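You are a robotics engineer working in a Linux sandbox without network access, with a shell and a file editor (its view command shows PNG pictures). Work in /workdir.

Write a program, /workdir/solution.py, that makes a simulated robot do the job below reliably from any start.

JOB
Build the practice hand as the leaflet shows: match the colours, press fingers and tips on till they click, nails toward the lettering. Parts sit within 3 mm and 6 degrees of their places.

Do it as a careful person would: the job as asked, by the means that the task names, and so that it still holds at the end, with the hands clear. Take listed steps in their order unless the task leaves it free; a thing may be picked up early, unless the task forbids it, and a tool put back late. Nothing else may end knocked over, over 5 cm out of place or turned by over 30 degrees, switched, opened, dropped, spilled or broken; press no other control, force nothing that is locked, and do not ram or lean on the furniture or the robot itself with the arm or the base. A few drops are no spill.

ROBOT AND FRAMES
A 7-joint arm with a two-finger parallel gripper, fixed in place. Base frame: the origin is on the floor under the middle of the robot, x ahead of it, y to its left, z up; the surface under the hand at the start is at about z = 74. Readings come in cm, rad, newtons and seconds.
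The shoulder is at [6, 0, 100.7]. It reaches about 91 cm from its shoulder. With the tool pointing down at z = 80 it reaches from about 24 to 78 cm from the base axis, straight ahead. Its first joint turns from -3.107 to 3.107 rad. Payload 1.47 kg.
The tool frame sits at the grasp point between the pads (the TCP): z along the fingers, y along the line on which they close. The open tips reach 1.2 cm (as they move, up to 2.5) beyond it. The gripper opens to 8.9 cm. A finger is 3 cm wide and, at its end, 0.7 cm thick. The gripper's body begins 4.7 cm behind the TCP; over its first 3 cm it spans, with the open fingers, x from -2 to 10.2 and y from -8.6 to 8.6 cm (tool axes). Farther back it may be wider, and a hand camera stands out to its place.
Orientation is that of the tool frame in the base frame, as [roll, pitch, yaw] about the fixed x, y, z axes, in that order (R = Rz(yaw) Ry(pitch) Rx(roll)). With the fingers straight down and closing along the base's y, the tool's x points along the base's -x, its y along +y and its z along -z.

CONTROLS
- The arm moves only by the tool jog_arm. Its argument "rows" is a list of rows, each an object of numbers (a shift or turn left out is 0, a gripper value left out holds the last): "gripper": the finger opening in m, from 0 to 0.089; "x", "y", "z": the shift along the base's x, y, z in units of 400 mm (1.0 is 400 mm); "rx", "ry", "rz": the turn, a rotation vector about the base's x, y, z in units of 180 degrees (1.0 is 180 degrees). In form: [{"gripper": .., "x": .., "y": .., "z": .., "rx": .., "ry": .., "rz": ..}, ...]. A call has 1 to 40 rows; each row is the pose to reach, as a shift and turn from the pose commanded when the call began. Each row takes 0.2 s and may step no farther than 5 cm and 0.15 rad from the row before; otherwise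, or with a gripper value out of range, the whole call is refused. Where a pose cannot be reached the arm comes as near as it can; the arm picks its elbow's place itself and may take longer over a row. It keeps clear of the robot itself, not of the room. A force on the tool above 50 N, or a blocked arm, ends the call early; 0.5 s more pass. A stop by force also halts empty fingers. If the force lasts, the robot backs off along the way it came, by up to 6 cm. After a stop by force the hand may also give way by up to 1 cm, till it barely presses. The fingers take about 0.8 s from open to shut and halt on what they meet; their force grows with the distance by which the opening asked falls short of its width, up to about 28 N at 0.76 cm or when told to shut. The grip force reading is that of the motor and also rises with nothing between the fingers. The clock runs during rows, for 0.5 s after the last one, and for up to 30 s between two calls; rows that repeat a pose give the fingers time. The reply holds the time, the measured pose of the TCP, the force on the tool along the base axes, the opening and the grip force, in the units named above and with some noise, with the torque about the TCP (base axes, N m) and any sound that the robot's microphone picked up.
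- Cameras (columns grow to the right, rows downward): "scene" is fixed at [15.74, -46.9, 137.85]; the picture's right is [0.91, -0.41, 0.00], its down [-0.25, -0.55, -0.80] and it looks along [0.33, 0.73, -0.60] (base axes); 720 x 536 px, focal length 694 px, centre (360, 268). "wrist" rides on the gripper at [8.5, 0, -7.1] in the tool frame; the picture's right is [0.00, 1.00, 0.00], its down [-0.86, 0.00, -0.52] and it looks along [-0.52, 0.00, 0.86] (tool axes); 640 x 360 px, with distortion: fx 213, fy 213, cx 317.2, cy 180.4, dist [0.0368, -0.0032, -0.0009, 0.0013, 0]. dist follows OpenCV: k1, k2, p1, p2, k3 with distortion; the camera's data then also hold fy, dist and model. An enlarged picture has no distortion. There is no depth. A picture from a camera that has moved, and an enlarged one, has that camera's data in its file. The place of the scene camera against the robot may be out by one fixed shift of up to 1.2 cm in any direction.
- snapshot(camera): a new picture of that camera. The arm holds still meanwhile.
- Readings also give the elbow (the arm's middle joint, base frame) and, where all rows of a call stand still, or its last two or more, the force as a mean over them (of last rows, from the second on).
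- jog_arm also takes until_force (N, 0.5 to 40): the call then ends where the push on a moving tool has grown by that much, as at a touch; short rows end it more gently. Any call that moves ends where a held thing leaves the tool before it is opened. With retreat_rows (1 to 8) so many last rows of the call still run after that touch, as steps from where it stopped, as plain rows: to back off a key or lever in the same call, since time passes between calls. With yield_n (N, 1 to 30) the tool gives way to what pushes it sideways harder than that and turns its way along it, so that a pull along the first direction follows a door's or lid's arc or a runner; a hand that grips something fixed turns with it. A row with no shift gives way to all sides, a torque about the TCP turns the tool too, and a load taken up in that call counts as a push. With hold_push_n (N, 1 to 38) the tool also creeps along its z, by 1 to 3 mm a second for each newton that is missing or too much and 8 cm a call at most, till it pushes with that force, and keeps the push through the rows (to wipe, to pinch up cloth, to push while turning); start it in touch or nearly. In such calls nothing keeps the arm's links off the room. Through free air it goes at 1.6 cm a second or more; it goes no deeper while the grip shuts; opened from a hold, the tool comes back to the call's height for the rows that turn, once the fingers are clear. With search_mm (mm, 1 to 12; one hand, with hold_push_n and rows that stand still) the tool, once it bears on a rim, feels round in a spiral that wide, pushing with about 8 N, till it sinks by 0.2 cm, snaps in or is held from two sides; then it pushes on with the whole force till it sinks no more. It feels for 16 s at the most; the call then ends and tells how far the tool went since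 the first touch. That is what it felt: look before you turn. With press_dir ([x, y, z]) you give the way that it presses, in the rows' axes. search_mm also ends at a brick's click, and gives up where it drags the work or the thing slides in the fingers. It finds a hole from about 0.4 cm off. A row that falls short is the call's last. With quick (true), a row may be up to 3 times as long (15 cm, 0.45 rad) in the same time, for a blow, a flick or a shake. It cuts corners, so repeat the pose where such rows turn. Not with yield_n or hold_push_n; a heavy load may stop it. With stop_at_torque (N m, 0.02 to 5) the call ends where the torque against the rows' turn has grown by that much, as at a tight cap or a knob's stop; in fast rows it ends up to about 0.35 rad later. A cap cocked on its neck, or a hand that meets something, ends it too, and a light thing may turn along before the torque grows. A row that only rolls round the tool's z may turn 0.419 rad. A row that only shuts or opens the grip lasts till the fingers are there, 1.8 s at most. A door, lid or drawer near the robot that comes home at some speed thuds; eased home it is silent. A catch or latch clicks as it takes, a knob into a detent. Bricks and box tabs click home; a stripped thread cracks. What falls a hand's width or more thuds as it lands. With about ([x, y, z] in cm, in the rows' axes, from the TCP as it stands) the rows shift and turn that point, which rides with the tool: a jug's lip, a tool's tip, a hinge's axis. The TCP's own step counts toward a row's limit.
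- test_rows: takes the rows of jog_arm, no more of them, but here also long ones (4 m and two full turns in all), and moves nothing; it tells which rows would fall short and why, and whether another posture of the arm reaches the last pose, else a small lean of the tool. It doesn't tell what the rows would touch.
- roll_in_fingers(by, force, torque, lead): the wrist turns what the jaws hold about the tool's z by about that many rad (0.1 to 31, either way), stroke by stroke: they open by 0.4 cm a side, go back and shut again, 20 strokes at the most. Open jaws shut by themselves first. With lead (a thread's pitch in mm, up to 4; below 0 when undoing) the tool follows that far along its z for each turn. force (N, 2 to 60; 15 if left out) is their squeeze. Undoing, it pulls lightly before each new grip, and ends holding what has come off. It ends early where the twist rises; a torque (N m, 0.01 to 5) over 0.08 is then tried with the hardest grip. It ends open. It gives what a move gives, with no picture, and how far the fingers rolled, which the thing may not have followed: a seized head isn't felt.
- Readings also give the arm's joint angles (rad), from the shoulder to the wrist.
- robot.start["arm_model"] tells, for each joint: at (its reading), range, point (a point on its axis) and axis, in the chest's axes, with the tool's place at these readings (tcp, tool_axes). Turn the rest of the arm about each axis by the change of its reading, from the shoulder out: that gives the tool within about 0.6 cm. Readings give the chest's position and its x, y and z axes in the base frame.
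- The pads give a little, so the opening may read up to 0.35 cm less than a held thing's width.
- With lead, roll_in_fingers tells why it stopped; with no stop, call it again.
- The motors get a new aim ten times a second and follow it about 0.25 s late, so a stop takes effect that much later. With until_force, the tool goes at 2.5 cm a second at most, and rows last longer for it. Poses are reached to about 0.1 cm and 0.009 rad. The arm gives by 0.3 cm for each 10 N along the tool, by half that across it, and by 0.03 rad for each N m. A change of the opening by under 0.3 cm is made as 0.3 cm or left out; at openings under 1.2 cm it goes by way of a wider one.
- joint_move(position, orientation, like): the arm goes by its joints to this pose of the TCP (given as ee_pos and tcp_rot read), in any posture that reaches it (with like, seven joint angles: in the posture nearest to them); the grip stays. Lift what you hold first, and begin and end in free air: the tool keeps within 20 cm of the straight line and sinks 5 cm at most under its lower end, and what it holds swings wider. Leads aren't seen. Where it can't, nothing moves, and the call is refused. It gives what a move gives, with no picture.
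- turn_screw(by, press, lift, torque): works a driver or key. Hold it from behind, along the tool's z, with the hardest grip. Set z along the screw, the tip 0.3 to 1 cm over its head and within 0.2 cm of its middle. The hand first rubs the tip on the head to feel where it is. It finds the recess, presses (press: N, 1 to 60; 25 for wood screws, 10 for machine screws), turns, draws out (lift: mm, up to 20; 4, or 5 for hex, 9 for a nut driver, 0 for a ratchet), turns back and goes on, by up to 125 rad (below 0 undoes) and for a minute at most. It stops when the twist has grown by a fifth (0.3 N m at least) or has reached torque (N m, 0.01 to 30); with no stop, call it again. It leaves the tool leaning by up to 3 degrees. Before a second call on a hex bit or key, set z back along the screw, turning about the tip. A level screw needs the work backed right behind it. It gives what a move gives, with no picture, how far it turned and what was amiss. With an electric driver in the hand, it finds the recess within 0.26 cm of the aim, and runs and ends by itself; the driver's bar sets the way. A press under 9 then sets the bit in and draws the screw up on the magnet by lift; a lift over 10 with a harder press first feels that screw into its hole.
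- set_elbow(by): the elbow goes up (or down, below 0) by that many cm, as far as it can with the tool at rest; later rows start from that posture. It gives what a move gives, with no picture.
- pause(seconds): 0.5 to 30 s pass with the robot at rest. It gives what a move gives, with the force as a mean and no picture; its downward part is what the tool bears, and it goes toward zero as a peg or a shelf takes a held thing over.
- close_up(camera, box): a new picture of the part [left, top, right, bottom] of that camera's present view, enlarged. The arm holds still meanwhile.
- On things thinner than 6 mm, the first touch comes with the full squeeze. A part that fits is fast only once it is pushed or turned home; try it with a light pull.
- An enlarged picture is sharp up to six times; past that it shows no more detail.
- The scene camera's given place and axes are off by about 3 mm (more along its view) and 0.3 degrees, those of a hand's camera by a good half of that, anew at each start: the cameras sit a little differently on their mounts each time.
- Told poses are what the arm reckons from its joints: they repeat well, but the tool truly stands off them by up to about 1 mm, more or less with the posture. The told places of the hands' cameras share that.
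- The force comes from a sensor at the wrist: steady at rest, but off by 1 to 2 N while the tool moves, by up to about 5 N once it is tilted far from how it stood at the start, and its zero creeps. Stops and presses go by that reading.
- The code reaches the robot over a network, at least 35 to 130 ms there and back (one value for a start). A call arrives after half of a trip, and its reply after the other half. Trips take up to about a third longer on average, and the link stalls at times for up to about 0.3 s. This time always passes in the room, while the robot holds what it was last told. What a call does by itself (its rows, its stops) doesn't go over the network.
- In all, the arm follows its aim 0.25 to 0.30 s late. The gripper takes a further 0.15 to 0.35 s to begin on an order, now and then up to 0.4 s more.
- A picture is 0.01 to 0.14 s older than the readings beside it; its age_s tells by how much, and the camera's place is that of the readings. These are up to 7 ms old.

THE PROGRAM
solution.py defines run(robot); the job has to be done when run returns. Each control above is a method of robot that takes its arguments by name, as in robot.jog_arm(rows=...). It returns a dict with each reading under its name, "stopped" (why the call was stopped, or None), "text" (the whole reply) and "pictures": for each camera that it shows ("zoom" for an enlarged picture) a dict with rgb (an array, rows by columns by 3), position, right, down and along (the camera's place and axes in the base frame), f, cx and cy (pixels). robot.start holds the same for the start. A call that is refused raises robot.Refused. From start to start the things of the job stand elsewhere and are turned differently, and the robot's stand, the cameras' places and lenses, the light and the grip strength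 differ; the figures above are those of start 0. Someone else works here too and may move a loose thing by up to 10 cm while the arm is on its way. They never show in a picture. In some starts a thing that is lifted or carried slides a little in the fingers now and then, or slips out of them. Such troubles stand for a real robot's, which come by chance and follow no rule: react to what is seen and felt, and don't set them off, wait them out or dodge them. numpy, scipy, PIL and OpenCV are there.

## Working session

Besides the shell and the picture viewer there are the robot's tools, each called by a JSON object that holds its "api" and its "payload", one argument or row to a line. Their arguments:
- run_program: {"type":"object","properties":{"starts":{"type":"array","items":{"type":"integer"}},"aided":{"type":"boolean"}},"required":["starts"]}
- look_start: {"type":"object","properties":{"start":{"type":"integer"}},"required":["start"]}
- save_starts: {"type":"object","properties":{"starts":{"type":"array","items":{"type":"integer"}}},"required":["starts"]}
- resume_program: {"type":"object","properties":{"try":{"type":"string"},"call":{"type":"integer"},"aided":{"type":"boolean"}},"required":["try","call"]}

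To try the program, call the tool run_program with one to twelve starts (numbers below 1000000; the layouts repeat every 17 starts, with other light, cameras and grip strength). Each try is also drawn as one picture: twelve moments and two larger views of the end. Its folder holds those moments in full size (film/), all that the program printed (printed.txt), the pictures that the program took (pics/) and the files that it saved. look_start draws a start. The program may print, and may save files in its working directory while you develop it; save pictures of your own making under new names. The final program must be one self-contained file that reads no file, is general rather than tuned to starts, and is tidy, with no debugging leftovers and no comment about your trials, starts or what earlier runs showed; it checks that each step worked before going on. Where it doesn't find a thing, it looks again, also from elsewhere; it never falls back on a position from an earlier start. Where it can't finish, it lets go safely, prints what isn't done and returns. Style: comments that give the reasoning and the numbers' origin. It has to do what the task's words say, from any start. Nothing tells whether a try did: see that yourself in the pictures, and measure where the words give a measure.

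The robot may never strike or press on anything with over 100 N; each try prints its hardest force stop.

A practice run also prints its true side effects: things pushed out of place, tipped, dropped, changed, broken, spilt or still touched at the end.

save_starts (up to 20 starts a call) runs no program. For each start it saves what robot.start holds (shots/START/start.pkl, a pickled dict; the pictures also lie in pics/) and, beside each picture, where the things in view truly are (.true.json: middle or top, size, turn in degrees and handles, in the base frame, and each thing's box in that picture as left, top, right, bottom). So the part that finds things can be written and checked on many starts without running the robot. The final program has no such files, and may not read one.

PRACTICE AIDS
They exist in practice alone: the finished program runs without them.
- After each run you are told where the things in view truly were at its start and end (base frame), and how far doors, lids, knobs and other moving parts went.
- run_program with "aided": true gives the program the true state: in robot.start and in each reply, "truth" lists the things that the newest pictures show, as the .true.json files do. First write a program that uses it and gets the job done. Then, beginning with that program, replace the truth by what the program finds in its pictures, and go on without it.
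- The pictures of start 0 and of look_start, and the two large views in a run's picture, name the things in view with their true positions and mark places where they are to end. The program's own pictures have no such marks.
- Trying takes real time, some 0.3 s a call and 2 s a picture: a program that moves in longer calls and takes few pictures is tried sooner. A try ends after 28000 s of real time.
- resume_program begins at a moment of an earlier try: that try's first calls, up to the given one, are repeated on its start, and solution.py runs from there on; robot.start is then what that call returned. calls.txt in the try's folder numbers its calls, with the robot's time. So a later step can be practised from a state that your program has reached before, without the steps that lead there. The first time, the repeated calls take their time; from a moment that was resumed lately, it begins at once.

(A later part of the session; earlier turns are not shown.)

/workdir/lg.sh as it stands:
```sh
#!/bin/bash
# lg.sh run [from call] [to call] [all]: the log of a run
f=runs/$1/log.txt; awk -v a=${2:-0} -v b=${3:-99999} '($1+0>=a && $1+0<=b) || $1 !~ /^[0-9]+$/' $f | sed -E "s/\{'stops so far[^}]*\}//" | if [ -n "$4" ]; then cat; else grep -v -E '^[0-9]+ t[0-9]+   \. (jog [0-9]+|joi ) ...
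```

{"api": "run_program", "payload": {
  "starts": [312,313,314,315,316,317,318,319,320,321,322,323],
  "aided": true
}}

```text
start 312: the program ran to its end; ended at 1108 s after 975 calls; force stops 0; side effects: none; picture: runs/043_start312/film.png
truly, at the start (base frame, cm): hand base middle [22.0, 59.6, 76.7], turned 39.0 degrees; wrist ring middle [9.1, 72.1, 75.5], turned 74.0 degrees; plastic palm middle [17.3, 77.3, 79.8], turned 168.0 degrees; plastic thumb middle [42.8, 44.4, 75.8], turned -112.0 degrees; red nailed fingertip middle [50.0, 38.0, 75.0], turned 1.0 degrees; orange pegged finger middle [32.6, 42.2, 75.7], turned -2.0 degrees; orange nailed fingertip middle [34.1, 34.4, 75.6], turned -19.0 degrees; green pegged finger middle [25.3, 42.0, 75.7], turned -77.0 degrees; green nailed fingertip middle [38.8, 45.5, 75.6], turned -144.0 degrees; blue pegged finger middle [45.9, 32.5, 74.9], turned 35.0 degrees; blue nailed fingertip middle [30.6, 50.1, 74.9], turned -121.0 degrees; purple pegged finger middle [54.2, 38.9, 74.8], turned -133.0 degrees; purple nailed fingertip middle [53.0, 34.5, 74.8], turned 15.0 degrees; parts board middle [8.9, 75.7, 75.2], turned -41.0 degrees
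truly, at the end (base frame, cm): hand base middle [22.0, 59.6, 76.7], turned 39.0 degrees; wrist ring middle [21.9, 59.6, 76.5], turned 39.0 degrees; plastic palm middle [20.8, 58.7, 82.2], turned 38.0 degrees; plastic thumb middle [17.0, 55.7, 84.5], turned -93.0 degrees; red nailed fingertip middle [17.1, 55.7, 86.8], turned 39.0 degrees; orange pegged finger middle [19.3, 57.5, 88.9], turned -84.0 degrees; orange nailed fingertip middle [19.4, 57.5, 92.2], turned 39.0 degrees; green pegged finger middle [21.1, 58.9, 89.5], turned -132.0 degrees; green nailed fingertip middle [21.1, 58.8, 93.4], turned 38.0 degrees; blue pegged finger middle [22.8, 60.2, 89.1], turned -36.0 degrees; blue nailed fingertip middle [22.8, 60.2, 92.7], turned 37.0 degrees; purple pegged finger middle [24.6, 61.5, 88.2], turned 67.0 degrees; purple nailed fingertip middle [24.6, 61.5, 90.8], turned 38.0 degrees; practice hand leaflet middle [46.0, 75.5, 87.3], turned -41.0 degrees; parts board middle [8.9, 75.7, 75.2], turned -41.0 degrees; parts board middle [38.9, 43.1, 74.8], turned -45.0 degrees
Trying again: the green tip has slipped from the jaws
The hand is built.

start 313: the program ran to its end; ended at 950 s after 786 calls; force stops 0; side effects: none; picture: runs/043_start313/film.png
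truly, at the start (base frame, cm): hand base middle [18.9, 54.6, 76.7], turned -130.0 degrees; wrist ring middle [2.0, 65.0, 75.5], turned 128.0 degrees; plastic palm middle [13.2, 70.3, 79.8], turned -67.0 degrees; plastic thumb middle [52.1, 33.7, 75.0], turned 59.0 degrees; red nailed fingertip middle [47.5, 30.2, 74.9], turned 93.0 degrees; orange pegged finger middle [29.8, 36.2, 75.7], turned -39.0 degrees; orange nailed fingertip middle [31.3, 28.7, 75.6], turned 80.0 degrees; green pegged finger middle [21.7, 42.7, 75.3], turned -105.0 degrees; green nailed fingertip middle [36.2, 22.4, 74.8], turned -48.0 degrees; blue pegged finger middle [40.9, 35.2, 75.7], turned -62.0 degrees; blue nailed fingertip middle [29.2, 41.9, 76.6], turned -45.0 degrees; purple pegged finger middle [36.1, 45.7, 75.6], turned 142.0 degrees; purple nailed fingertip middle [25.0, 35.5, 75.5], turned -134.0 degrees; parts board middle [35.4, 39.6, 74.8], turned -45.0 degrees
truly, at the end (base frame, cm): hand base middle [18.9, 54.7, 76.7], turned -130.0 degrees; wrist ring middle [18.9, 54.7, 76.5], turned 50.0 degrees; plastic palm middle [19.8, 55.7, 82.2], turned -130.0 degrees; plastic thumb middle [22.9, 59.4, 84.5], turned -1.0 degrees; red nailed fingertip middle [22.9, 59.5, 86.9], turned -129.0 degrees; orange pegged finger middle [21.0, 57.2, 88.9], turned 0.0 degrees; orange nailed fingertip middle [21.0, 57.2, 92.2], turned -129.0 degrees; green pegged finger middle [19.6, 55.5, 89.5], turned 133.0 degrees; green nailed fingertip middle [19.6, 55.6, 93.4], turned -128.0 degrees; blue pegged finger middle [18.2, 53.8, 89.1], turned -51.0 degrees; blue nailed fingertip middle [18.2, 53.9, 92.7], turned -128.0 degrees; purple pegged finger middle [16.8, 52.1, 88.2], turned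 -14.0 degrees; purple nailed fingertip middle [16.8, 52.2, 90.8], turned -128.0 degrees; practice hand leaflet middle [38.9, 75.4, 87.3], turned -44.0 degrees; parts board middle [5.4, 70.8, 75.2], turned -52.0 degrees
The hand is built.

start 314: the program ran to its end; ended at 1060 s after 850 calls; force stops 0; side effects: none; picture: runs/043_start314/film.png
truly, at the start (base frame, cm): hand base middle [20.3, 59.5, 76.7], turned -50.0 degrees; wrist ring middle [-4.1, 77.3, 75.3], turned -175.0 degrees; plastic palm middle [10.8, 72.1, 79.8], turned 17.0 degrees; plastic thumb middle [38.8, 40.9, 75.9], turned 113.0 degrees; red nailed fingertip middle [40.5, 33.2, 75.7], turned -147.0 degrees; orange pegged finger middle [52.1, 34.5, 74.9], turned 57.0 degrees; orange nailed fingertip middle [35.1, 45.3, 75.6], turned -147.0 degrees; green pegged finger middle [25.5, 43.5, 75.7], turned 76.0 degrees; green nailed fingertip middle [44.5, 25.5, 74.8], turned 8.0 degrees; blue pegged finger middle [43.0, 37.7, 75.7], turned 31.0 degrees; blue nailed fingertip middle [27.3, 31.4, 75.6], turned 45.0 degrees; purple pegged finger middle [47.3, 30.1, 74.8], turned -160.0 degrees; purple nailed fingertip middle [37.5, 37.4, 75.5], turned 82.0 degrees; parts board middle [35.4, 39.6, 74.8], turned -45.0 degrees
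truly, at the end (base frame, cm): hand base middle [20.3, 59.6, 76.7], turned -50.0 degrees; wrist ring middle [20.3, 59.6, 76.5], turned 129.0 degrees; plastic palm middle [19.5, 60.6, 82.2], turned -51.0 degrees; plastic thumb middle [16.4, 64.4, 84.5], turned -136.0 degrees; red nailed fingertip middle [16.4, 64.3, 86.8], turned -51.0 degrees; orange pegged finger middle [18.3, 62.1, 88.9], turned -21.0 degrees; orange nailed fingertip middle [18.2, 62.1, 92.2], turned -49.0 degrees; green pegged finger middle [19.6, 60.4, 89.5], turned -43.0 degrees; green nailed fingertip middle [19.6, 60.4, 93.4], turned -48.0 degrees; blue pegged finger middle [21.0, 58.7, 89.1], turned -16.0 degrees; blue nailed fingertip middle [21.0, 58.7, 92.7], turned -50.0 degrees; purple pegged finger middle [22.4, 57.0, 88.2], turned -118.0 degrees; purple nailed fingertip middle [22.4, 57.0, 90.8], turned -51.0 degrees; practice hand leaflet middle [34.8, 78.5, 87.3], turned -54.0 degrees; parts board middle [3.9, 71.1, 75.2], turned -45.0 degrees
The hand is built.

start 315: the program ran to its end; ended at 1032 s after 888 calls; force stops 0; side effects: none; picture: runs/043_start315/film.png
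truly, at the start (base frame, cm): hand base middle [10.4, 55.2, 76.7], turned -26.0 degrees; wrist ring middle [-6.2, 73.3, 75.5], turned 51.0 degrees; plastic palm middle [11.3, 73.3, 79.8], turned 125.0 degrees; plastic thumb middle [48.2, 36.8, 75.0], turned 143.0 degrees; red nailed fingertip middle [25.1, 37.7, 75.7], turned -51.0 degrees; orange pegged finger middle [45.9, 39.6, 74.9], turned -22.0 degrees; orange nailed fingertip middle [39.2, 32.5, 74.8], turned 174.0 degrees; green pegged finger middle [27.8, 47.7, 75.7], turned 86.0 degrees; green nailed fingertip middle [38.7, 38.7, 75.6], turned 74.0 degrees; blue pegged finger middle [37.0, 27.4, 74.9], turned 44.0 degrees; blue nailed fingertip middle [14.6, 35.4, 74.8], turned 73.0 degrees; purple pegged finger middle [42.3, 32.4, 74.8], turned -110.0 degrees; purple nailed fingertip middle [33.4, 43.6, 75.5], turned 104.0 degrees; parts board middle [31.8, 43.1, 74.8], turned -45.0 degrees; practice hand leaflet middle [40.1, 74.3, 87.3], turned -42.0 degrees
truly, at the end (base frame, cm): hand base middle [10.4, 55.2, 76.7], turned -26.0 degrees; wrist ring middle [10.4, 55.2, 76.5], turned 155.0 degrees; plastic palm middle [9.2, 55.8, 82.2], turned -27.0 degrees; plastic thumb middle [4.9, 58.0, 84.5], turned 56.0 degrees; red nailed fingertip middle [4.9, 58.0, 86.8], turned -27.0 degrees; orange pegged finger middle [7.5, 56.7, 88.9], turned -97.0 degrees; orange nailed fingertip middle [7.4, 56.7, 92.2], turned -27.0 degrees; green pegged finger middle [9.4, 55.7, 89.5], turned 75.0 degrees; green nailed fingertip middle [9.4, 55.7, 93.4], turned -29.0 degrees; blue pegged finger middle [11.4, 54.7, 89.1], turned 105.0 degrees; blue nailed fingertip middle [11.4, 54.7, 92.7], turned -28.0 degrees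; purple pegged finger middle [13.3, 53.7, 88.2], turned -28.0 degrees; purple nailed fingertip middle [13.3, 53.7, 90.8], turned -29.0 degrees; parts board middle [0.4, 74.6, 75.2], turned -45.0 degrees; parts board middle [31.8, 43.1, 74.8], turned -45.0 degrees; practice hand leaflet middle [40.1, 74.3, 87.3], turned -42.0 degrees
Trying again: too little room to take the red tip that way
Trying again: the green finger has moved
The hand is built.

start 316: the program ran to its end; ended at 1143 s after 977 calls; force stops 0; side effects: none; picture: runs/043_start316/film.png
truly, at the start (base frame, cm): hand base middle [49.0, 26.0, 76.7], turned -17.0 degrees; wrist ring middle [41.5, 40.4, 75.5], turned 145.0 degrees; plastic palm middle [44.3, 53.2, 79.8], turned 87.0 degrees; plastic thumb middle [45.0, -0.8, 75.8], turned -57.0 degrees; red nailed fingertip middle [57.0, -10.9, 74.9], turned 12.0 degrees; orange pegged finger middle [50.6, 2.4, 75.9], turned 96.0 degrees; orange nailed fingertip middle [44.7, -8.1, 74.9], turned -120.0 degrees; green pegged finger middle [45.6, 14.3, 74.9], turned -86.0 degrees; green nailed fingertip middle [51.3, -9.7, 74.8], turned 147.0 degrees; blue pegged finger middle [53.1, -5.7, 75.7], turned -107.0 degrees; blue nailed fingertip middle [35.9, 6.7, 75.6], turned -17.0 degrees; purple pegged finger middle [55.9, 0.2, 75.6], turned -128.0 degrees; purple nailed fingertip middle [37.2, -2.2, 75.5], turned 138.0 degrees; parts board middle [48.0, 3.0, 74.8], turned -90.0 degrees
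truly, at the end (base frame, cm): hand base middle [49.0, 26.0, 76.7], turned -17.0 degrees; wrist ring middle [49.0, 26.0, 76.5], turned 164.0 degrees; plastic palm middle [47.6, 26.4, 82.2], turned -16.0 degrees; plastic thumb middle [43.0, 27.7, 84.5], turned -92.0 degrees; red nailed fingertip middle [43.0, 27.6, 86.9], turned -17.0 degrees; orange pegged finger middle [45.8, 26.9, 88.9], turned -152.0 degrees; orange nailed fingertip middle [45.8, 26.9, 92.2], turned -17.0 degrees; green pegged finger middle [47.9, 26.3, 89.5], turned -25.0 degrees; green nailed fingertip middle [48.0, 26.3, 93.5], turned -18.0 degrees; blue pegged finger middle [50.0, 25.7, 89.1], turned 154.0 degrees; blue nailed fingertip middle [50.0, 25.7, 92.7], turned -17.0 degrees; purple pegged finger middle [52.1, 25.1, 88.2], turned 166.0 degrees; purple nailed fingertip middle [52.1, 25.1, 90.8], turned -17.0 degrees; practice hand leaflet middle [75.6, 33.0, 87.3], turned -99.0 degrees; parts board middle [48.0, 3.1, 74.8], turned -90.0 degrees
Trying again: the ring has slipped from the jaws
Trying again: the jaws missed the red tip
Trying again: the red tip has moved
Trying again: the orange tip has slipped from the jaws
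The hand is built.

start 317: the program ran to its end; ended at 1124 s after 932 calls; force stops 0; side effects: none; picture: runs/043_start317/film.png
truly, at the start (base frame, cm): hand base middle [48.7, 22.3, 76.7], turned 166.0 degrees; wrist ring middle [39.2, 39.3, 75.3], turned -35.0 degrees; plastic palm middle [49.5, 49.9, 79.8], turned 157.0 degrees; plastic thumb middle [43.7, -3.8, 75.8], turned -105.0 degrees; red nailed fingertip middle [57.7, -17.4, 74.9], turned -62.0 degrees; orange pegged finger middle [50.9, -2.1, 75.7], turned 98.0 degrees; orange nailed fingertip middle [47.1, -13.8, 74.8], turned -97.0 degrees; green pegged finger middle [59.5, 5.6, 75.7], turned -28.0 degrees; green nailed fingertip middle [55.2, -14.2, 74.9], turned 169.0 degrees; blue pegged finger middle [56.7, -11.5, 75.7], turned 1.0 degrees; blue nailed fingertip middle [33.6, 4.5, 74.9], turned -88.0 degrees; purple pegged finger middle [47.3, -3.9, 75.7], turned 173.0 degrees; purple nailed fingertip middle [42.9, -17.5, 74.8], turned -149.0 degrees; parts board middle [50.3, 42.1, 75.2], turned -91.0 degrees; parts board middle [48.0, -2.0, 74.8], turned -90.0 degrees
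truly, at the end (base frame, cm): hand base middle [48.7, 22.3, 76.7], turned 166.0 degrees; wrist ring middle [48.7, 22.4, 76.5], turned -14.0 degrees; plastic palm middle [50.0, 22.0, 82.2], turned 167.0 degrees; plastic thumb middle [54.7, 20.9, 84.5], turned 100.0 degrees; red nailed fingertip middle [54.7, 20.9, 86.8], turned 167.0 degrees; orange pegged finger middle [51.9, 21.5, 88.9], turned -103.0 degrees; orange nailed fingertip middle [51.9, 21.6, 92.2], turned 167.0 degrees; green pegged finger middle [49.8, 22.1, 89.5], turned -156.0 degrees; green nailed fingertip middle [49.8, 22.1, 93.4], turned 166.0 degrees; blue pegged finger middle [47.6, 22.6, 89.1], turned -146.0 degrees; blue nailed fingertip middle [47.6, 22.6, 92.7], turned 167.0 degrees; purple pegged finger middle [45.5, 23.1, 88.2], turned 94.0 degrees; purple nailed fingertip middle [45.5, 23.1, 90.8], turned 167.0 degrees; practice hand leaflet middle [75.6, 16.3, 87.3], turned -93.0 degrees; parts board middle [50.3, 42.1, 75.2], turned -91.0 degrees
Trying again: the ring has moved
The hand is built.

start 318: the program ran to its end; ended at 1012 s after 841 calls; force stops 0; side effects: none; picture: runs/043_start318/film.png
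truly, at the start (base frame, cm): hand base middle [13.8, 55.1, 76.7], turned 83.0 degrees; wrist ring middle [-0.9, 61.3, 75.5], turned -55.0 degrees; plastic palm middle [-0.6, 75.4, 79.8], turned -35.0 degrees; plastic thumb middle [37.9, 37.9, 75.8], turned 168.0 degrees; red nailed fingertip middle [24.6, 40.1, 76.6], turned -45.0 degrees; orange pegged finger middle [38.2, 25.4, 74.9], turned -88.0 degrees; orange nailed fingertip middle [34.5, 51.6, 75.6], turned -47.0 degrees; green pegged finger middle [27.7, 31.6, 75.7], turned 65.0 degrees; green nailed fingertip middle [42.9, 34.4, 74.8], turned 25.0 degrees; blue pegged finger middle [44.5, 40.8, 75.5], turned 24.0 degrees; blue nailed fingertip middle [34.2, 59.6, 74.9], turned 93.0 degrees; purple pegged finger middle [50.0, 40.0, 74.8], turned -176.0 degrees; purple nailed fingertip middle [40.3, 31.9, 74.7], turned 34.0 degrees; parts board middle [31.8, 43.1, 74.8], turned -45.0 degrees
truly, at the end (base frame, cm): hand base middle [13.8, 55.1, 76.7], turned 83.0 degrees; wrist ring middle [13.8, 55.1, 76.5], turned -97.0 degrees; plastic palm middle [13.6, 53.7, 82.2], turned 83.0 degrees; plastic thumb middle [13.0, 48.9, 84.5], turned -23.0 degrees; red nailed fingertip middle [13.1, 48.9, 86.8], turned 81.0 degrees; orange pegged finger middle [13.4, 51.8, 88.9], turned -74.0 degrees; orange nailed fingertip middle [13.4, 51.8, 92.2], turned 82.0 degrees; green pegged finger middle [13.6, 54.0, 89.5], turned -99.0 degrees; green nailed fingertip middle [13.7, 54.0, 93.4], turned 83.0 degrees; blue pegged finger middle [13.9, 56.1, 89.1], turned -79.0 degrees; blue nailed fingertip middle [13.9, 56.1, 92.7], turned 82.0 degrees; purple pegged finger middle [14.2, 58.3, 88.2], turned 103.0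 degrees; purple nailed fingertip middle [14.2, 58.3, 90.8], turned 83.0 degrees; parts board middle [31.8, 43.2, 74.8], turned -45.0 degrees; practice hand leaflet middle [37.2, 76.5, 87.3], turned -45.0 degrees; parts board middle [0.4, 72.9, 75.2], turned -50.0 degrees
Trying again: the orange tip has slipped from the jaws
The hand is built.

start 319: the program ran to its end; ended at 1339 s after 1139 calls; force stops 0; side effects: none; picture: runs/043_start319/film.png
truly, at the start (base frame, cm): hand base middle [23.3, 57.8, 76.7], turned 156.0 degrees; wrist ring middle [24.3, 80.1, 75.3], turned 122.0 degrees; plastic palm middle [0.0, 66.9, 75.5], turned 164.0 degrees; plastic thumb middle [53.7, 42.0, 75.0], turned -70.0 degrees; red nailed fingertip middle [52.1, 37.3, 74.9], turned -71.0 degrees; orange pegged finger middle [37.0, 46.1, 75.7], turned -24.0 degrees; orange nailed fingertip middle [41.9, 42.5, 75.6], turned 120.0 degrees; green pegged finger middle [37.0, 35.8, 75.7], turned -31.0 degrees; green nailed fingertip middle [58.1, 40.3, 74.8], turned 75.0 degrees; blue pegged finger middle [60.1, 44.7, 74.9], turned 111.0 degrees; blue nailed fingertip middle [39.0, 53.9, 75.6], turned 178.0 degrees; purple pegged finger middle [32.2, 41.7, 75.6], turned 127.0 degrees; purple nailed fingertip middle [44.4, 44.5, 75.5], turned -60.0 degrees; parts board middle [42.4, 46.7, 74.8], turned -45.0 degrees
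truly, at the end (base frame, cm): hand base middle [23.3, 57.8, 76.7], turned 156.0 degrees; wrist ring middle [23.3, 57.8, 76.5], turned 156.0 degrees; plastic palm middle [24.6, 57.2, 82.2], turned 155.0 degrees; plastic thumb middle [29.0, 55.1, 84.5], turned 126.0 degrees; red nailed fingertip middle [29.0, 55.1, 86.8], turned 153.0 degrees; orange pegged finger middle [26.3, 56.3, 88.9], turned 50.0 degrees; orange nailed fingertip middle [26.4, 56.4, 92.2], turned 154.0 degrees; green pegged finger middle [24.3, 57.3, 89.5], turned 131.0 degrees; green nailed fingertip middle [24.4, 57.3, 93.4], turned 155.0 degrees; blue pegged finger middle [22.4, 58.2, 89.1], turned 14.0 degrees; blue nailed fingertip middle [22.4, 58.3, 92.7], turned 156.0 degrees; purple pegged finger middle [20.4, 59.2, 88.2], turned 93.0 degrees; purple nailed fingertip middle [20.4, 59.2, 90.8], turned 158.0 degrees; parts board middle [42.4, 46.7, 74.8], turned -45.0 degrees
The hand is built.

start 320: the program ran to its end; ended at 1183 s after 998 calls; force stops 0; side effects: none; picture: runs/043_start320/film.png
truly, at the start (base frame, cm): hand base middle [22.0, 55.9, 76.7], turned 39.0 degrees; wrist ring middle [9.1, 63.3, 75.5], turned 130.0 degrees; plastic palm middle [2.2, 70.8, 79.8], turned 26.0 degrees; plastic thumb middle [48.4, 30.5, 75.0], turned -67.0 degrees; red nailed fingertip middle [44.6, 33.2, 74.9], turned -63.0 degrees; orange pegged finger middle [41.0, 41.3, 75.7], turned -10.0 degrees; orange nailed fingertip middle [46.6, 45.3, 75.6], turned -35.0 degrees; green pegged finger middle [33.4, 52.1, 75.5], turned -177.0 degrees; green nailed fingertip middle [31.2, 37.3, 75.6], turned 170.0 degrees; blue pegged finger middle [54.2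, 36.9, 74.9], turned 59.0 degrees; blue nailed fingertip middle [39.6, 55.1, 75.6], turned 51.0 degrees; purple pegged finger middle [37.0, 44.9, 75.6], turned -20.0 degrees; purple nailed fingertip middle [34.5, 39.0, 75.5], turned -102.0 degrees; parts board middle [38.9, 43.1, 74.8], turned -45.0 degrees
truly, at the end (base frame, cm): hand base middle [22.0, 55.9, 76.7], turned 39.0 degrees; wrist ring middle [21.9, 55.8, 76.5], turned 40.0 degrees; plastic palm middle [20.8, 55.0, 82.2], turned 39.0 degrees; plastic thumb middle [17.1, 52.0, 84.5], turned -68.0 degrees; red nailed fingertip middle [17.1, 51.9, 86.8], turned 38.0 degrees; orange pegged finger middle [19.4, 53.8, 88.9], turned -28.0 degrees; orange nailed fingertip middle [19.4, 53.7, 92.2], turned 37.0 degrees; green pegged finger middle [21.1, 55.2, 89.5], turned -115.0 degrees; green nailed fingertip middle [21.1, 55.1, 93.4], turned 39.0 degrees; blue pegged finger middle [22.8, 56.5, 89.1], turned 17.0 degrees; blue nailed fingertip middle [22.8, 56.5, 92.7], turned 39.0 degrees; purple pegged finger middle [24.5, 57.9, 88.2], turned 24.0 degrees; purple nailed fingertip middle [24.5, 57.9, 90.8], turned 39.0 degrees; practice hand leaflet middle [41.5, 77.8, 87.3], turned -49.0 degrees; parts board middle [38.9, 43.1, 74.8], turned -45.0 degrees; parts board middle [10.2, 75.2, 75.2], turned -54.0 degrees
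Trying again: the ring has slipped from the jaws
Trying again: the purple tip has slipped from the jaws
The hand is built.

start 321: the program ran to its end; ended at 1175 s after 950 calls; force stops 0; side effects: none; picture: runs/043_start321/film.png
truly, at the start (base frame, cm): hand base middle [21.9, 52.8, 76.7], turned -79.0 degrees; wrist ring middle [17.1, 76.7, 75.5], turned -111.0 degrees; plastic palm middle [12.1, 83.0, 79.8], turned -149.0 degrees; plastic thumb middle [60.7, 35.2, 75.0], turned 180.0 degrees; red nailed fingertip middle [34.4, 32.5, 75.7], turned 79.0 degrees; orange pegged finger middle [50.2, 31.0, 74.9], turned -52.0 degrees; orange nailed fingertip middle [46.4, 47.4, 75.6], turned 26.0 degrees; green pegged finger middle [45.8, 52.6, 75.7], turned -92.0 degrees; green nailed fingertip middle [44.8, 36.2, 75.6], turned 104.0 degrees; blue pegged finger middle [49.6, 25.4, 74.9], turned 139.0 degrees; blue nailed fingertip middle [28.2, 41.7, 74.8], turned -149.0 degrees; purple pegged finger middle [48.9, 21.0, 74.8], turned -97.0 degrees; purple nailed fingertip middle [54.3, 33.4, 74.7], turned 94.0 degrees; parts board middle [42.4, 39.6, 74.8], turned -45.0 degrees; parts board middle [11.0, 71.1, 75.2], turned -45.0 degrees
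truly, at the end (base frame, cm): hand base middle [21.9, 52.8, 76.7], turned -79.0 degrees; wrist ring middle [21.9, 52.8, 76.5], turned 102.0 degrees; plastic palm middle [21.6, 54.2, 82.2], turned -78.0 degrees; plastic thumb middle [20.6, 58.9, 84.5], turned -26.0 degrees; red nailed fingertip middle [20.6, 58.9, 86.8], turned -77.0 degrees; orange pegged finger middle [21.2, 56.1, 88.9], turned 34.0 degrees; orange nailed fingertip middle [21.2, 56.1, 92.2], turned -77.0 degrees; green pegged finger middle [21.7, 53.9, 89.5], turned -8.0 degrees; green nailed fingertip middle [21.6, 53.9, 93.4], turned -77.0 degrees; blue pegged finger middle [22.1, 51.8, 89.1], turned -94.0 degrees; blue nailed fingertip middle [22.1, 51.7, 92.7], turned -78.0 degrees; purple pegged finger middle [22.6, 49.6, 88.2], turned 42.0 degrees; purple nailed fingertip middle [22.5, 49.6, 90.9], turned -78.0 degrees; parts board middle [11.0, 71.1, 75.2], turned -45.0 degrees; practice hand leaflet middle [45.5, 75.0, 87.3], turned -43.0 degrees; parts board middle [42.4, 39.6, 74.8], turned -45.0 degrees
The hand is built.

start 322: the program ran to its end; ended at 876 s after 758 calls; force stops 0; side effects: none; picture: runs/043_start322/film.png
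truly, at the start (base frame, cm): hand base middle [18.1, 61.5, 76.7], turned 89.0 degrees; wrist ring middle [1.2, 70.1, 75.5], turned 160.0 degrees; plastic palm middle [-3.7, 78.1, 79.8], turned 66.0 degrees; plastic thumb middle [32.1, 40.1, 75.8], turned -136.0 degrees; red nailed fingertip middle [24.6, 40.1, 76.6], turned -45.0 degrees; orange pegged finger middle [39.3, 39.4, 75.7], turned -140.0 degrees; orange nailed fingertip middle [45.3, 38.7, 74.8], turned 139.0 degrees; green pegged finger middle [22.7, 28.6, 74.9], turned 29.0 degrees; green nailed fingertip middle [28.8, 35.9, 76.6], turned -45.0 degrees; blue pegged finger middle [40.0, 30.4, 74.9], turned -9.0 degrees; blue nailed fingertip middle [30.2, 53.8, 75.6], turned -57.0 degrees; purple pegged finger middle [35.5, 50.4, 75.6], turned 53.0 degrees; purple nailed fingertip middle [28.5, 45.1, 75.5], turned -89.0 degrees; parts board middle [31.8, 43.1, 74.8], turned -45.0 degrees
truly, at the end (base frame, cm): hand base middle [18.1, 61.5, 76.7], turned 89.0 degrees; wrist ring middle [18.1, 61.5, 76.5], turned 89.0 degrees; plastic palm middle [18.1, 60.1, 82.2], turned 88.0 degrees; plastic thumb middle [18.0, 55.3, 84.5], turned -35.0 degrees; red nailed fingertip middle [18.0, 55.3, 86.8], turned 88.0 degrees; orange pegged finger middle [18.0, 58.2, 88.9], turned -150.0 degrees; orange nailed fingertip middle [18.1, 58.2, 92.2], turned 87.0 degrees; green pegged finger middle [18.1, 60.4, 89.5], turned 101.0 degrees; green nailed fingertip middle [18.1, 60.4, 93.4], turned 88.0 degrees; blue pegged finger middle [18.2, 62.6, 89.1], turned 44.0 degrees; blue nailed fingertip middle [18.2, 62.6, 92.7], turned 87.0 degrees; purple pegged finger middle [18.2, 64.8, 88.2], turned 14.0 degrees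; purple nailed fingertip middle [18.2, 64.8, 90.8], turned 89.0 degrees; practice hand leaflet middle [33.7, 80.7, 87.3], turned -45.0 degrees; parts board middle [0.4, 74.6, 75.2], turned -45.0 degrees; parts board middle [31.8, 43.1, 74.8], turned -45.0 degrees
The hand is built.

start 323: the program ran to its end; ended at 1050 s after 896 calls; force stops 0; side effects: none; picture: runs/043_start323/film.png
truly, at the start (base frame, cm): hand base middle [44.6, 25.9, 76.7], turned -130.0 degrees; wrist ring middle [55.6, 42.6, 75.5], turned 13.0 degrees; plastic palm middle [54.2, 54.1, 79.8], turned -83.0 degrees; plastic thumb middle [52.5, 1.3, 75.8], turned -45.0 degrees; red nailed fingertip middle [48.2, -0.4, 75.7], turned 47.0 degrees; orange pegged finger middle [39.0, 1.1, 75.7], turned 152.0 degrees; orange nailed fingertip middle [49.1, -5.4, 75.6], turned -12.0 degrees; green pegged finger middle [54.8, 7.4, 75.7], turned -150.0 degrees; green nailed fingertip middle [50.5, -11.1, 74.9], turned 48.0 degrees; blue pegged finger middle [55.8, -3.0, 77.7], turned -90.0 degrees; blue nailed fingertip middle [42.8, 11.9, 75.6], turned 88.0 degrees; purple pegged finger middle [50.8, 6.0, 76.7], turned -90.0 degrees; purple nailed fingertip middle [55.1, -13.2, 74.7], turned 38.0 degrees; parts board middle [48.0, 3.0, 74.8], turned -90.0 degrees
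truly, at the end (base frame, cm): hand base middle [44.6, 25.9, 76.7], turned -130.0 degrees; wrist ring middle [44.7, 25.9, 76.5], turned -130.0 degrees; plastic palm middle [45.5, 27.0, 82.2], turned -130.0 degrees; plastic thumb middle [48.7, 30.6, 84.5], turned 125.0 degrees; red nailed fingertip middle [48.6, 30.7, 86.8], turned -130.0 degrees; orange pegged finger middle [46.8, 28.4, 88.9], turned 127.0 degrees; orange nailed fingertip middle [46.8, 28.5, 92.2], turned -131.0 degrees; green pegged finger middle [45.4, 26.7, 89.5], turned -8.0 degrees; green nailed fingertip middle [45.3, 26.8, 93.4], turned -131.0 degrees; blue pegged finger middle [43.9, 25.1, 89.1], turned -41.0 degrees; blue nailed fingertip middle [43.9, 25.1, 92.7], turned -131.0 degrees; purple pegged finger middle [42.5, 23.4, 88.3], turned -48.0 degrees; purple nailed fingertip middle [42.4, 23.4, 91.0], turned -129.0 degrees; parts board middle [48.0, 47.5, 75.2], turned -90.0 degrees
Trying again: the arm falls short
Trying again: it found no way there; nothing moved
Trying again: it found no way there; nothing moved
Trying again: it found no way there; nothing moved
Trying again: it found no way there; nothing moved
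Trying again: it found no way there; nothing moved
Trying again: it found no way there; nothing moved
Trying again: it found no way there; nothing moved
Trying again: it found no way there; nothing moved
Trying again: it found no way there; nothing moved
Trying again: it found no way there; nothing moved
The hand is built.
```

```bash
cd /workdir; n=$(grep -m1 "falls short" runs/043_start323/log.txt | cut -d' ' -f1); ./lg.sh 043_start323 $((n-6)) $((n+45)) all | cut -c1-260 | head -70
```

```text
65 t70 held ring q 0.99 slid [0.02 0.00 0.00] turned [-0.1 -0.0 -0.1] T(0) d[-0.02 0.01 0.01] tilt 2/0 yaw -167/13
65 t70   == step ring 3 cpu 16
66 t72   . jog 9  [44.61 25.81 83.03] F [0.0 0.1 -0.5] o 5.81 27.80   
66 t72  travelled 9 [0.7 0.2 -0.1 2.2 0.0 0.7 1.3] [-0.5 0.0 0.5 -0.0 -0.2 0.0 0.1]
67 t73   . pau  {'seconds': 0.5} [44.66 25.85 83.05] F [-0.2 0.0 -0.3] o 5.81 27.50   
68 t73 held ring q 0.99 slid [-0.00 -0.00 0.00] turned [-0.1 0.0 -0.1] T(0) d[0.04 -0.03 0.02] tilt 0/2 yaw -131/49
69 t73 cfm base q 1.00 v1 moved [0.01 0.02 -0.02] 0.0 T(0) d[0.01 -0.00 -0.03] tilt 0/0 yaw -131/-130
70 t79   . jog 20 {'until_force': 5.0} [44.62 25.88 82.17] F [-0.1 0.2 -0.2] o 5.81 27.40   {'out of reach, approached as far as the arm can': 'row 19 (row 19: joint 7 at its end (1 is at th
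71 t80   . jog 2 {'until_force': 5.0} [44.57 25.93 82.18] F [-0.2 0.0 -0.3] o 5.81 28.00   {'out of reach, approached as far as the arm can': 'row 1 (row 1: joint 7 at its end (1 is at the s
71 t80 PRINT Trying again: the arm falls short
71 t80   == step ring 4 cpu 16
72 t83   . jog 3  [44.56 25.88 86.20] F [-0.1 0.1 -0.4] o 5.81 27.90   
73 t86   . jog 7  [44.57 25.89 115.03] F [-0.1 0.0 -0.2] o 5.81 27.50   {'out of reach, approached as far as the arm can': 'row 7 (row 7: joint 7 at its end (1 is at the shoulder); short by 
74 t86   REFUSED joint_move it found no way there; nothing moved {'position': '[40.87 23.41 116.00]', 'like': '[0.59 -0.15 -0.00 1.65 0.00 1.64 0.00]', 'orientation': '[3.14 0.00 0.59]'} [1.
74 t86 PRINT Trying again: it found no way there; nothing moved
74 t86   == step ring 5 cpu 17
75 t88   . jog 1  [44.49 25.94 115.33] F [0.1 0.0 -0.5] o 5.81 27.60   {'out of reach, approached as far as the arm can': 'row 1 (row 1: joint 7 at its end (1 is at the shoulder); short by 0
76 t88   REFUSED joint_move it found no way there; nothing moved {'position': '[40.83 23.47 116.00]', 'like': '[0.59 -0.15 -0.00 1.65 0.00 1.64 0.00]', 'orientation': '[3.14 0.00 0.59]'} [1.
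76 t88 PRINT Trying again: it found no way there; nothing moved
76 t88   == step ring 6 cpu 19
77 t90   . jog 1  [44.46 25.86 115.94] F [-0.2 0.2 -0.4] o 5.81 27.90   
78 t90   REFUSED joint_move it found no way there; nothing moved {'position': '[40.85 23.43 116.00]', 'like': '[0.59 -0.15 -0.00 1.65 0.00 1.64 0.00]', 'orientation': '[3.14 0.00 0.59]'} [1.
78 t90 PRINT Trying again: it found no way there; nothing moved
78 t90   == step ring 7 cpu 20
79 t93   . jog 1  [44.46 25.85 115.94] F [0.0 0.2 -0.6] o 5.81 28.20   
80 t93   REFUSED joint_move it found no way there; nothing moved {'position': '[40.85 23.43 116.00]', 'like': '[0.59 -0.15 -0.00 1.65 0.00 1.64 0.00]', 'orientation': '[3.14 0.00 0.59]'} [1.
80 t93 PRINT Trying again: it found no way there; nothing moved
80 t93   == step ring 8 cpu 21
81 t95   . jog 1  [44.41 25.78 116.01] F [-0.1 0.4 -0.4] o 5.81 27.60   
82 t95   REFUSED joint_move it found no way there; nothing moved {'position': '[40.87 23.40 116.00]', 'like': '[0.59 -0.15 -0.00 1.65 0.00 1.64 0.00]', 'orientation': '[3.14 0.00 0.59]'} [1.
82 t95 PRINT Trying again: it found no way there; nothing moved
82 t95   == step ring 9 cpu 22
83 t97   . jog 1  [44.41 25.79 116.00] F [-0.1 0.3 -0.5] o 5.81 27.50   
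84 t97   REFUSED joint_move it found no way there; nothing moved {'position': '[40.87 23.41 116.00]', 'like': '[0.59 -0.15 -0.00 1.65 0.00 1.64 0.00]', 'orientation': '[3.14 0.00 0.59]'} [1.
84 t97 PRINT Trying again: it found no way there; nothing moved
84 t97   == step ring 10 cpu 23
85 t99   . jog 1  [44.41 25.79 116.00] F [0.0 0.3 -0.5] o 5.81 27.60   
86 t99   REFUSED joint_move it found no way there; nothing moved {'position': '[40.87 23.41 116.00]', 'like': '[0.59 -0.15 -0.00 1.65 0.00 1.64 0.00]', 'orientation': '[3.14 0.00 0.59]'} [1.
86 t99 PRINT Trying again: it found no way there; nothing moved
86 t99   == step ring 11 cpu 24
87 t101   . jog 1  [44.41 25.79 116.00] F [0.1 0.3 -0.6] o 5.81 27.90   
88 t101   REFUSED joint_move it found no way there; nothing moved {'position': '[40.87 23.41 116.00]', 'like': '[0.59 -0.15 -0.00 1.65 0.00 1.64 0.00]', 'orientation': '[3.14 0.00 0.59]'} [1
88 t101 PRINT Trying again: it found no way there; nothing moved
88 t101   == step ring 12 cpu 26
89 t103   . jog 1  [44.41 25.79 116.00] F [0.1 0.2 -0.6] o 5.81 27.10   
90 t103   REFUSED joint_move it found no way there; nothing moved {'position': '[40.87 23.41 116.00]', 'like': '[0.59 -0.15 -0.00 1.65 0.00 1.64 0.00]', 'orientation': '[3.14 0.00 0.59]'} [1
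90 t103 PRINT Trying again: it found no way there; nothing moved
90 t103   == step ring 13 cpu 27
91 t105   . jog 1  [44.41 25.79 116.00] F [0.1 0.2 -0.3] o 5.81 27.40   
92 t105   REFUSED joint_move it found no way there; nothing moved {'position': '[40.87 23.41 116.00]', 'like': '[0.59 -0.15 -0.00 1.65 0.00 1.64 0.00]', 'orientation': '[3.14 0.00 0.59]'} [1
92 t105 PRINT Trying again: it found no way there; nothing moved
92 t105   == step ring 14 cpu 28
93 t107   . jog 1  [44.41 25.79 116.00] F [0.0 0.3 -0.6] o 5.81 28.10   
94 t112   . joi   [40.85 23.41 115.97] F [-0.2 0.0 -0.4] o 5.81 27.80   
95 t116   . jog 13  [43.12 31.35 90.26] F [-0.1 0.1 -0.2] o 5.81 27.10   
96 t119   . jog 13  [46.52 43.55 82.15] F [-0.1 -0.3 -0.4] o 5.81 28.10   
96 t119 cfm travelled 26 [0.7 0.6 0.1 1.7 -0.1 0.9 -2.0] [-0.1 0.0 0.2 -0.0 -0.1 0.0 0.1]
97 t120   . pau  {'seconds': 0.5} [46.49 43.56 82.15] F [0.0 0.0 -0.4] o 5.81 27.90   
98 t120 held ring q 1.00 slid [-0.00 0.00 0.00] turned [0.0 -0.0 -0.1] T(0) d[0.01 0.04 0.02] tilt 0/2 yaw 75/-105
99 t121   . jog 1 {'until_force': 5.0} [46.45 43.46 82.12] F [-0.2 0.0 -0.5] o 5.81 27.90   
100 t126   . jog 22 {'until_force': 3.0} [46.49 43.45 77.12] F [0.2 0.2 -0.1] o 5.81 27.90  stopped in row 19: FORCE 
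100 t126 set down [0.01 -0.06 -0.01]
101 t127   . jog 1  [46.49 43.45 77.12] F [-0.1 0.3 0.2] o 6.76 0.10   
102 t128   . jog 2  [46.52 43.42 80.14] F [-0.1 0.1 0.2] o 6.76 0.10   
102 t128   == step ring 15 cpu 29
103 t131   . jog 9  [44.50 30.49 85.41] F [-0.1 0.4 0.1] o 6.76 0.00   
104 t133   . jog 8  [39.27 19.81 86.49] F [0.2 0.1 0.2] o 6.76 0.00   
104 t133 cfm travelled 17 [0.5 -0.2 0.0 2.6 0.0 0.7 -0.4] [-0.0 -0.0 0.0 0.0 0.0 -0.0 -0.0]
105 t134   . pau  {'seconds': 0.5} [39.27 19.81 86.49] F [-0.2 0.5 0.1] o 6.76 0.20   
106 t134 cfm base q 0.91 v1 moved [0.03 -0.01 0.02] 0.0 T(0) d[0.04 -0.02 -0.01] tilt 0/0 yaw -131/-130
```

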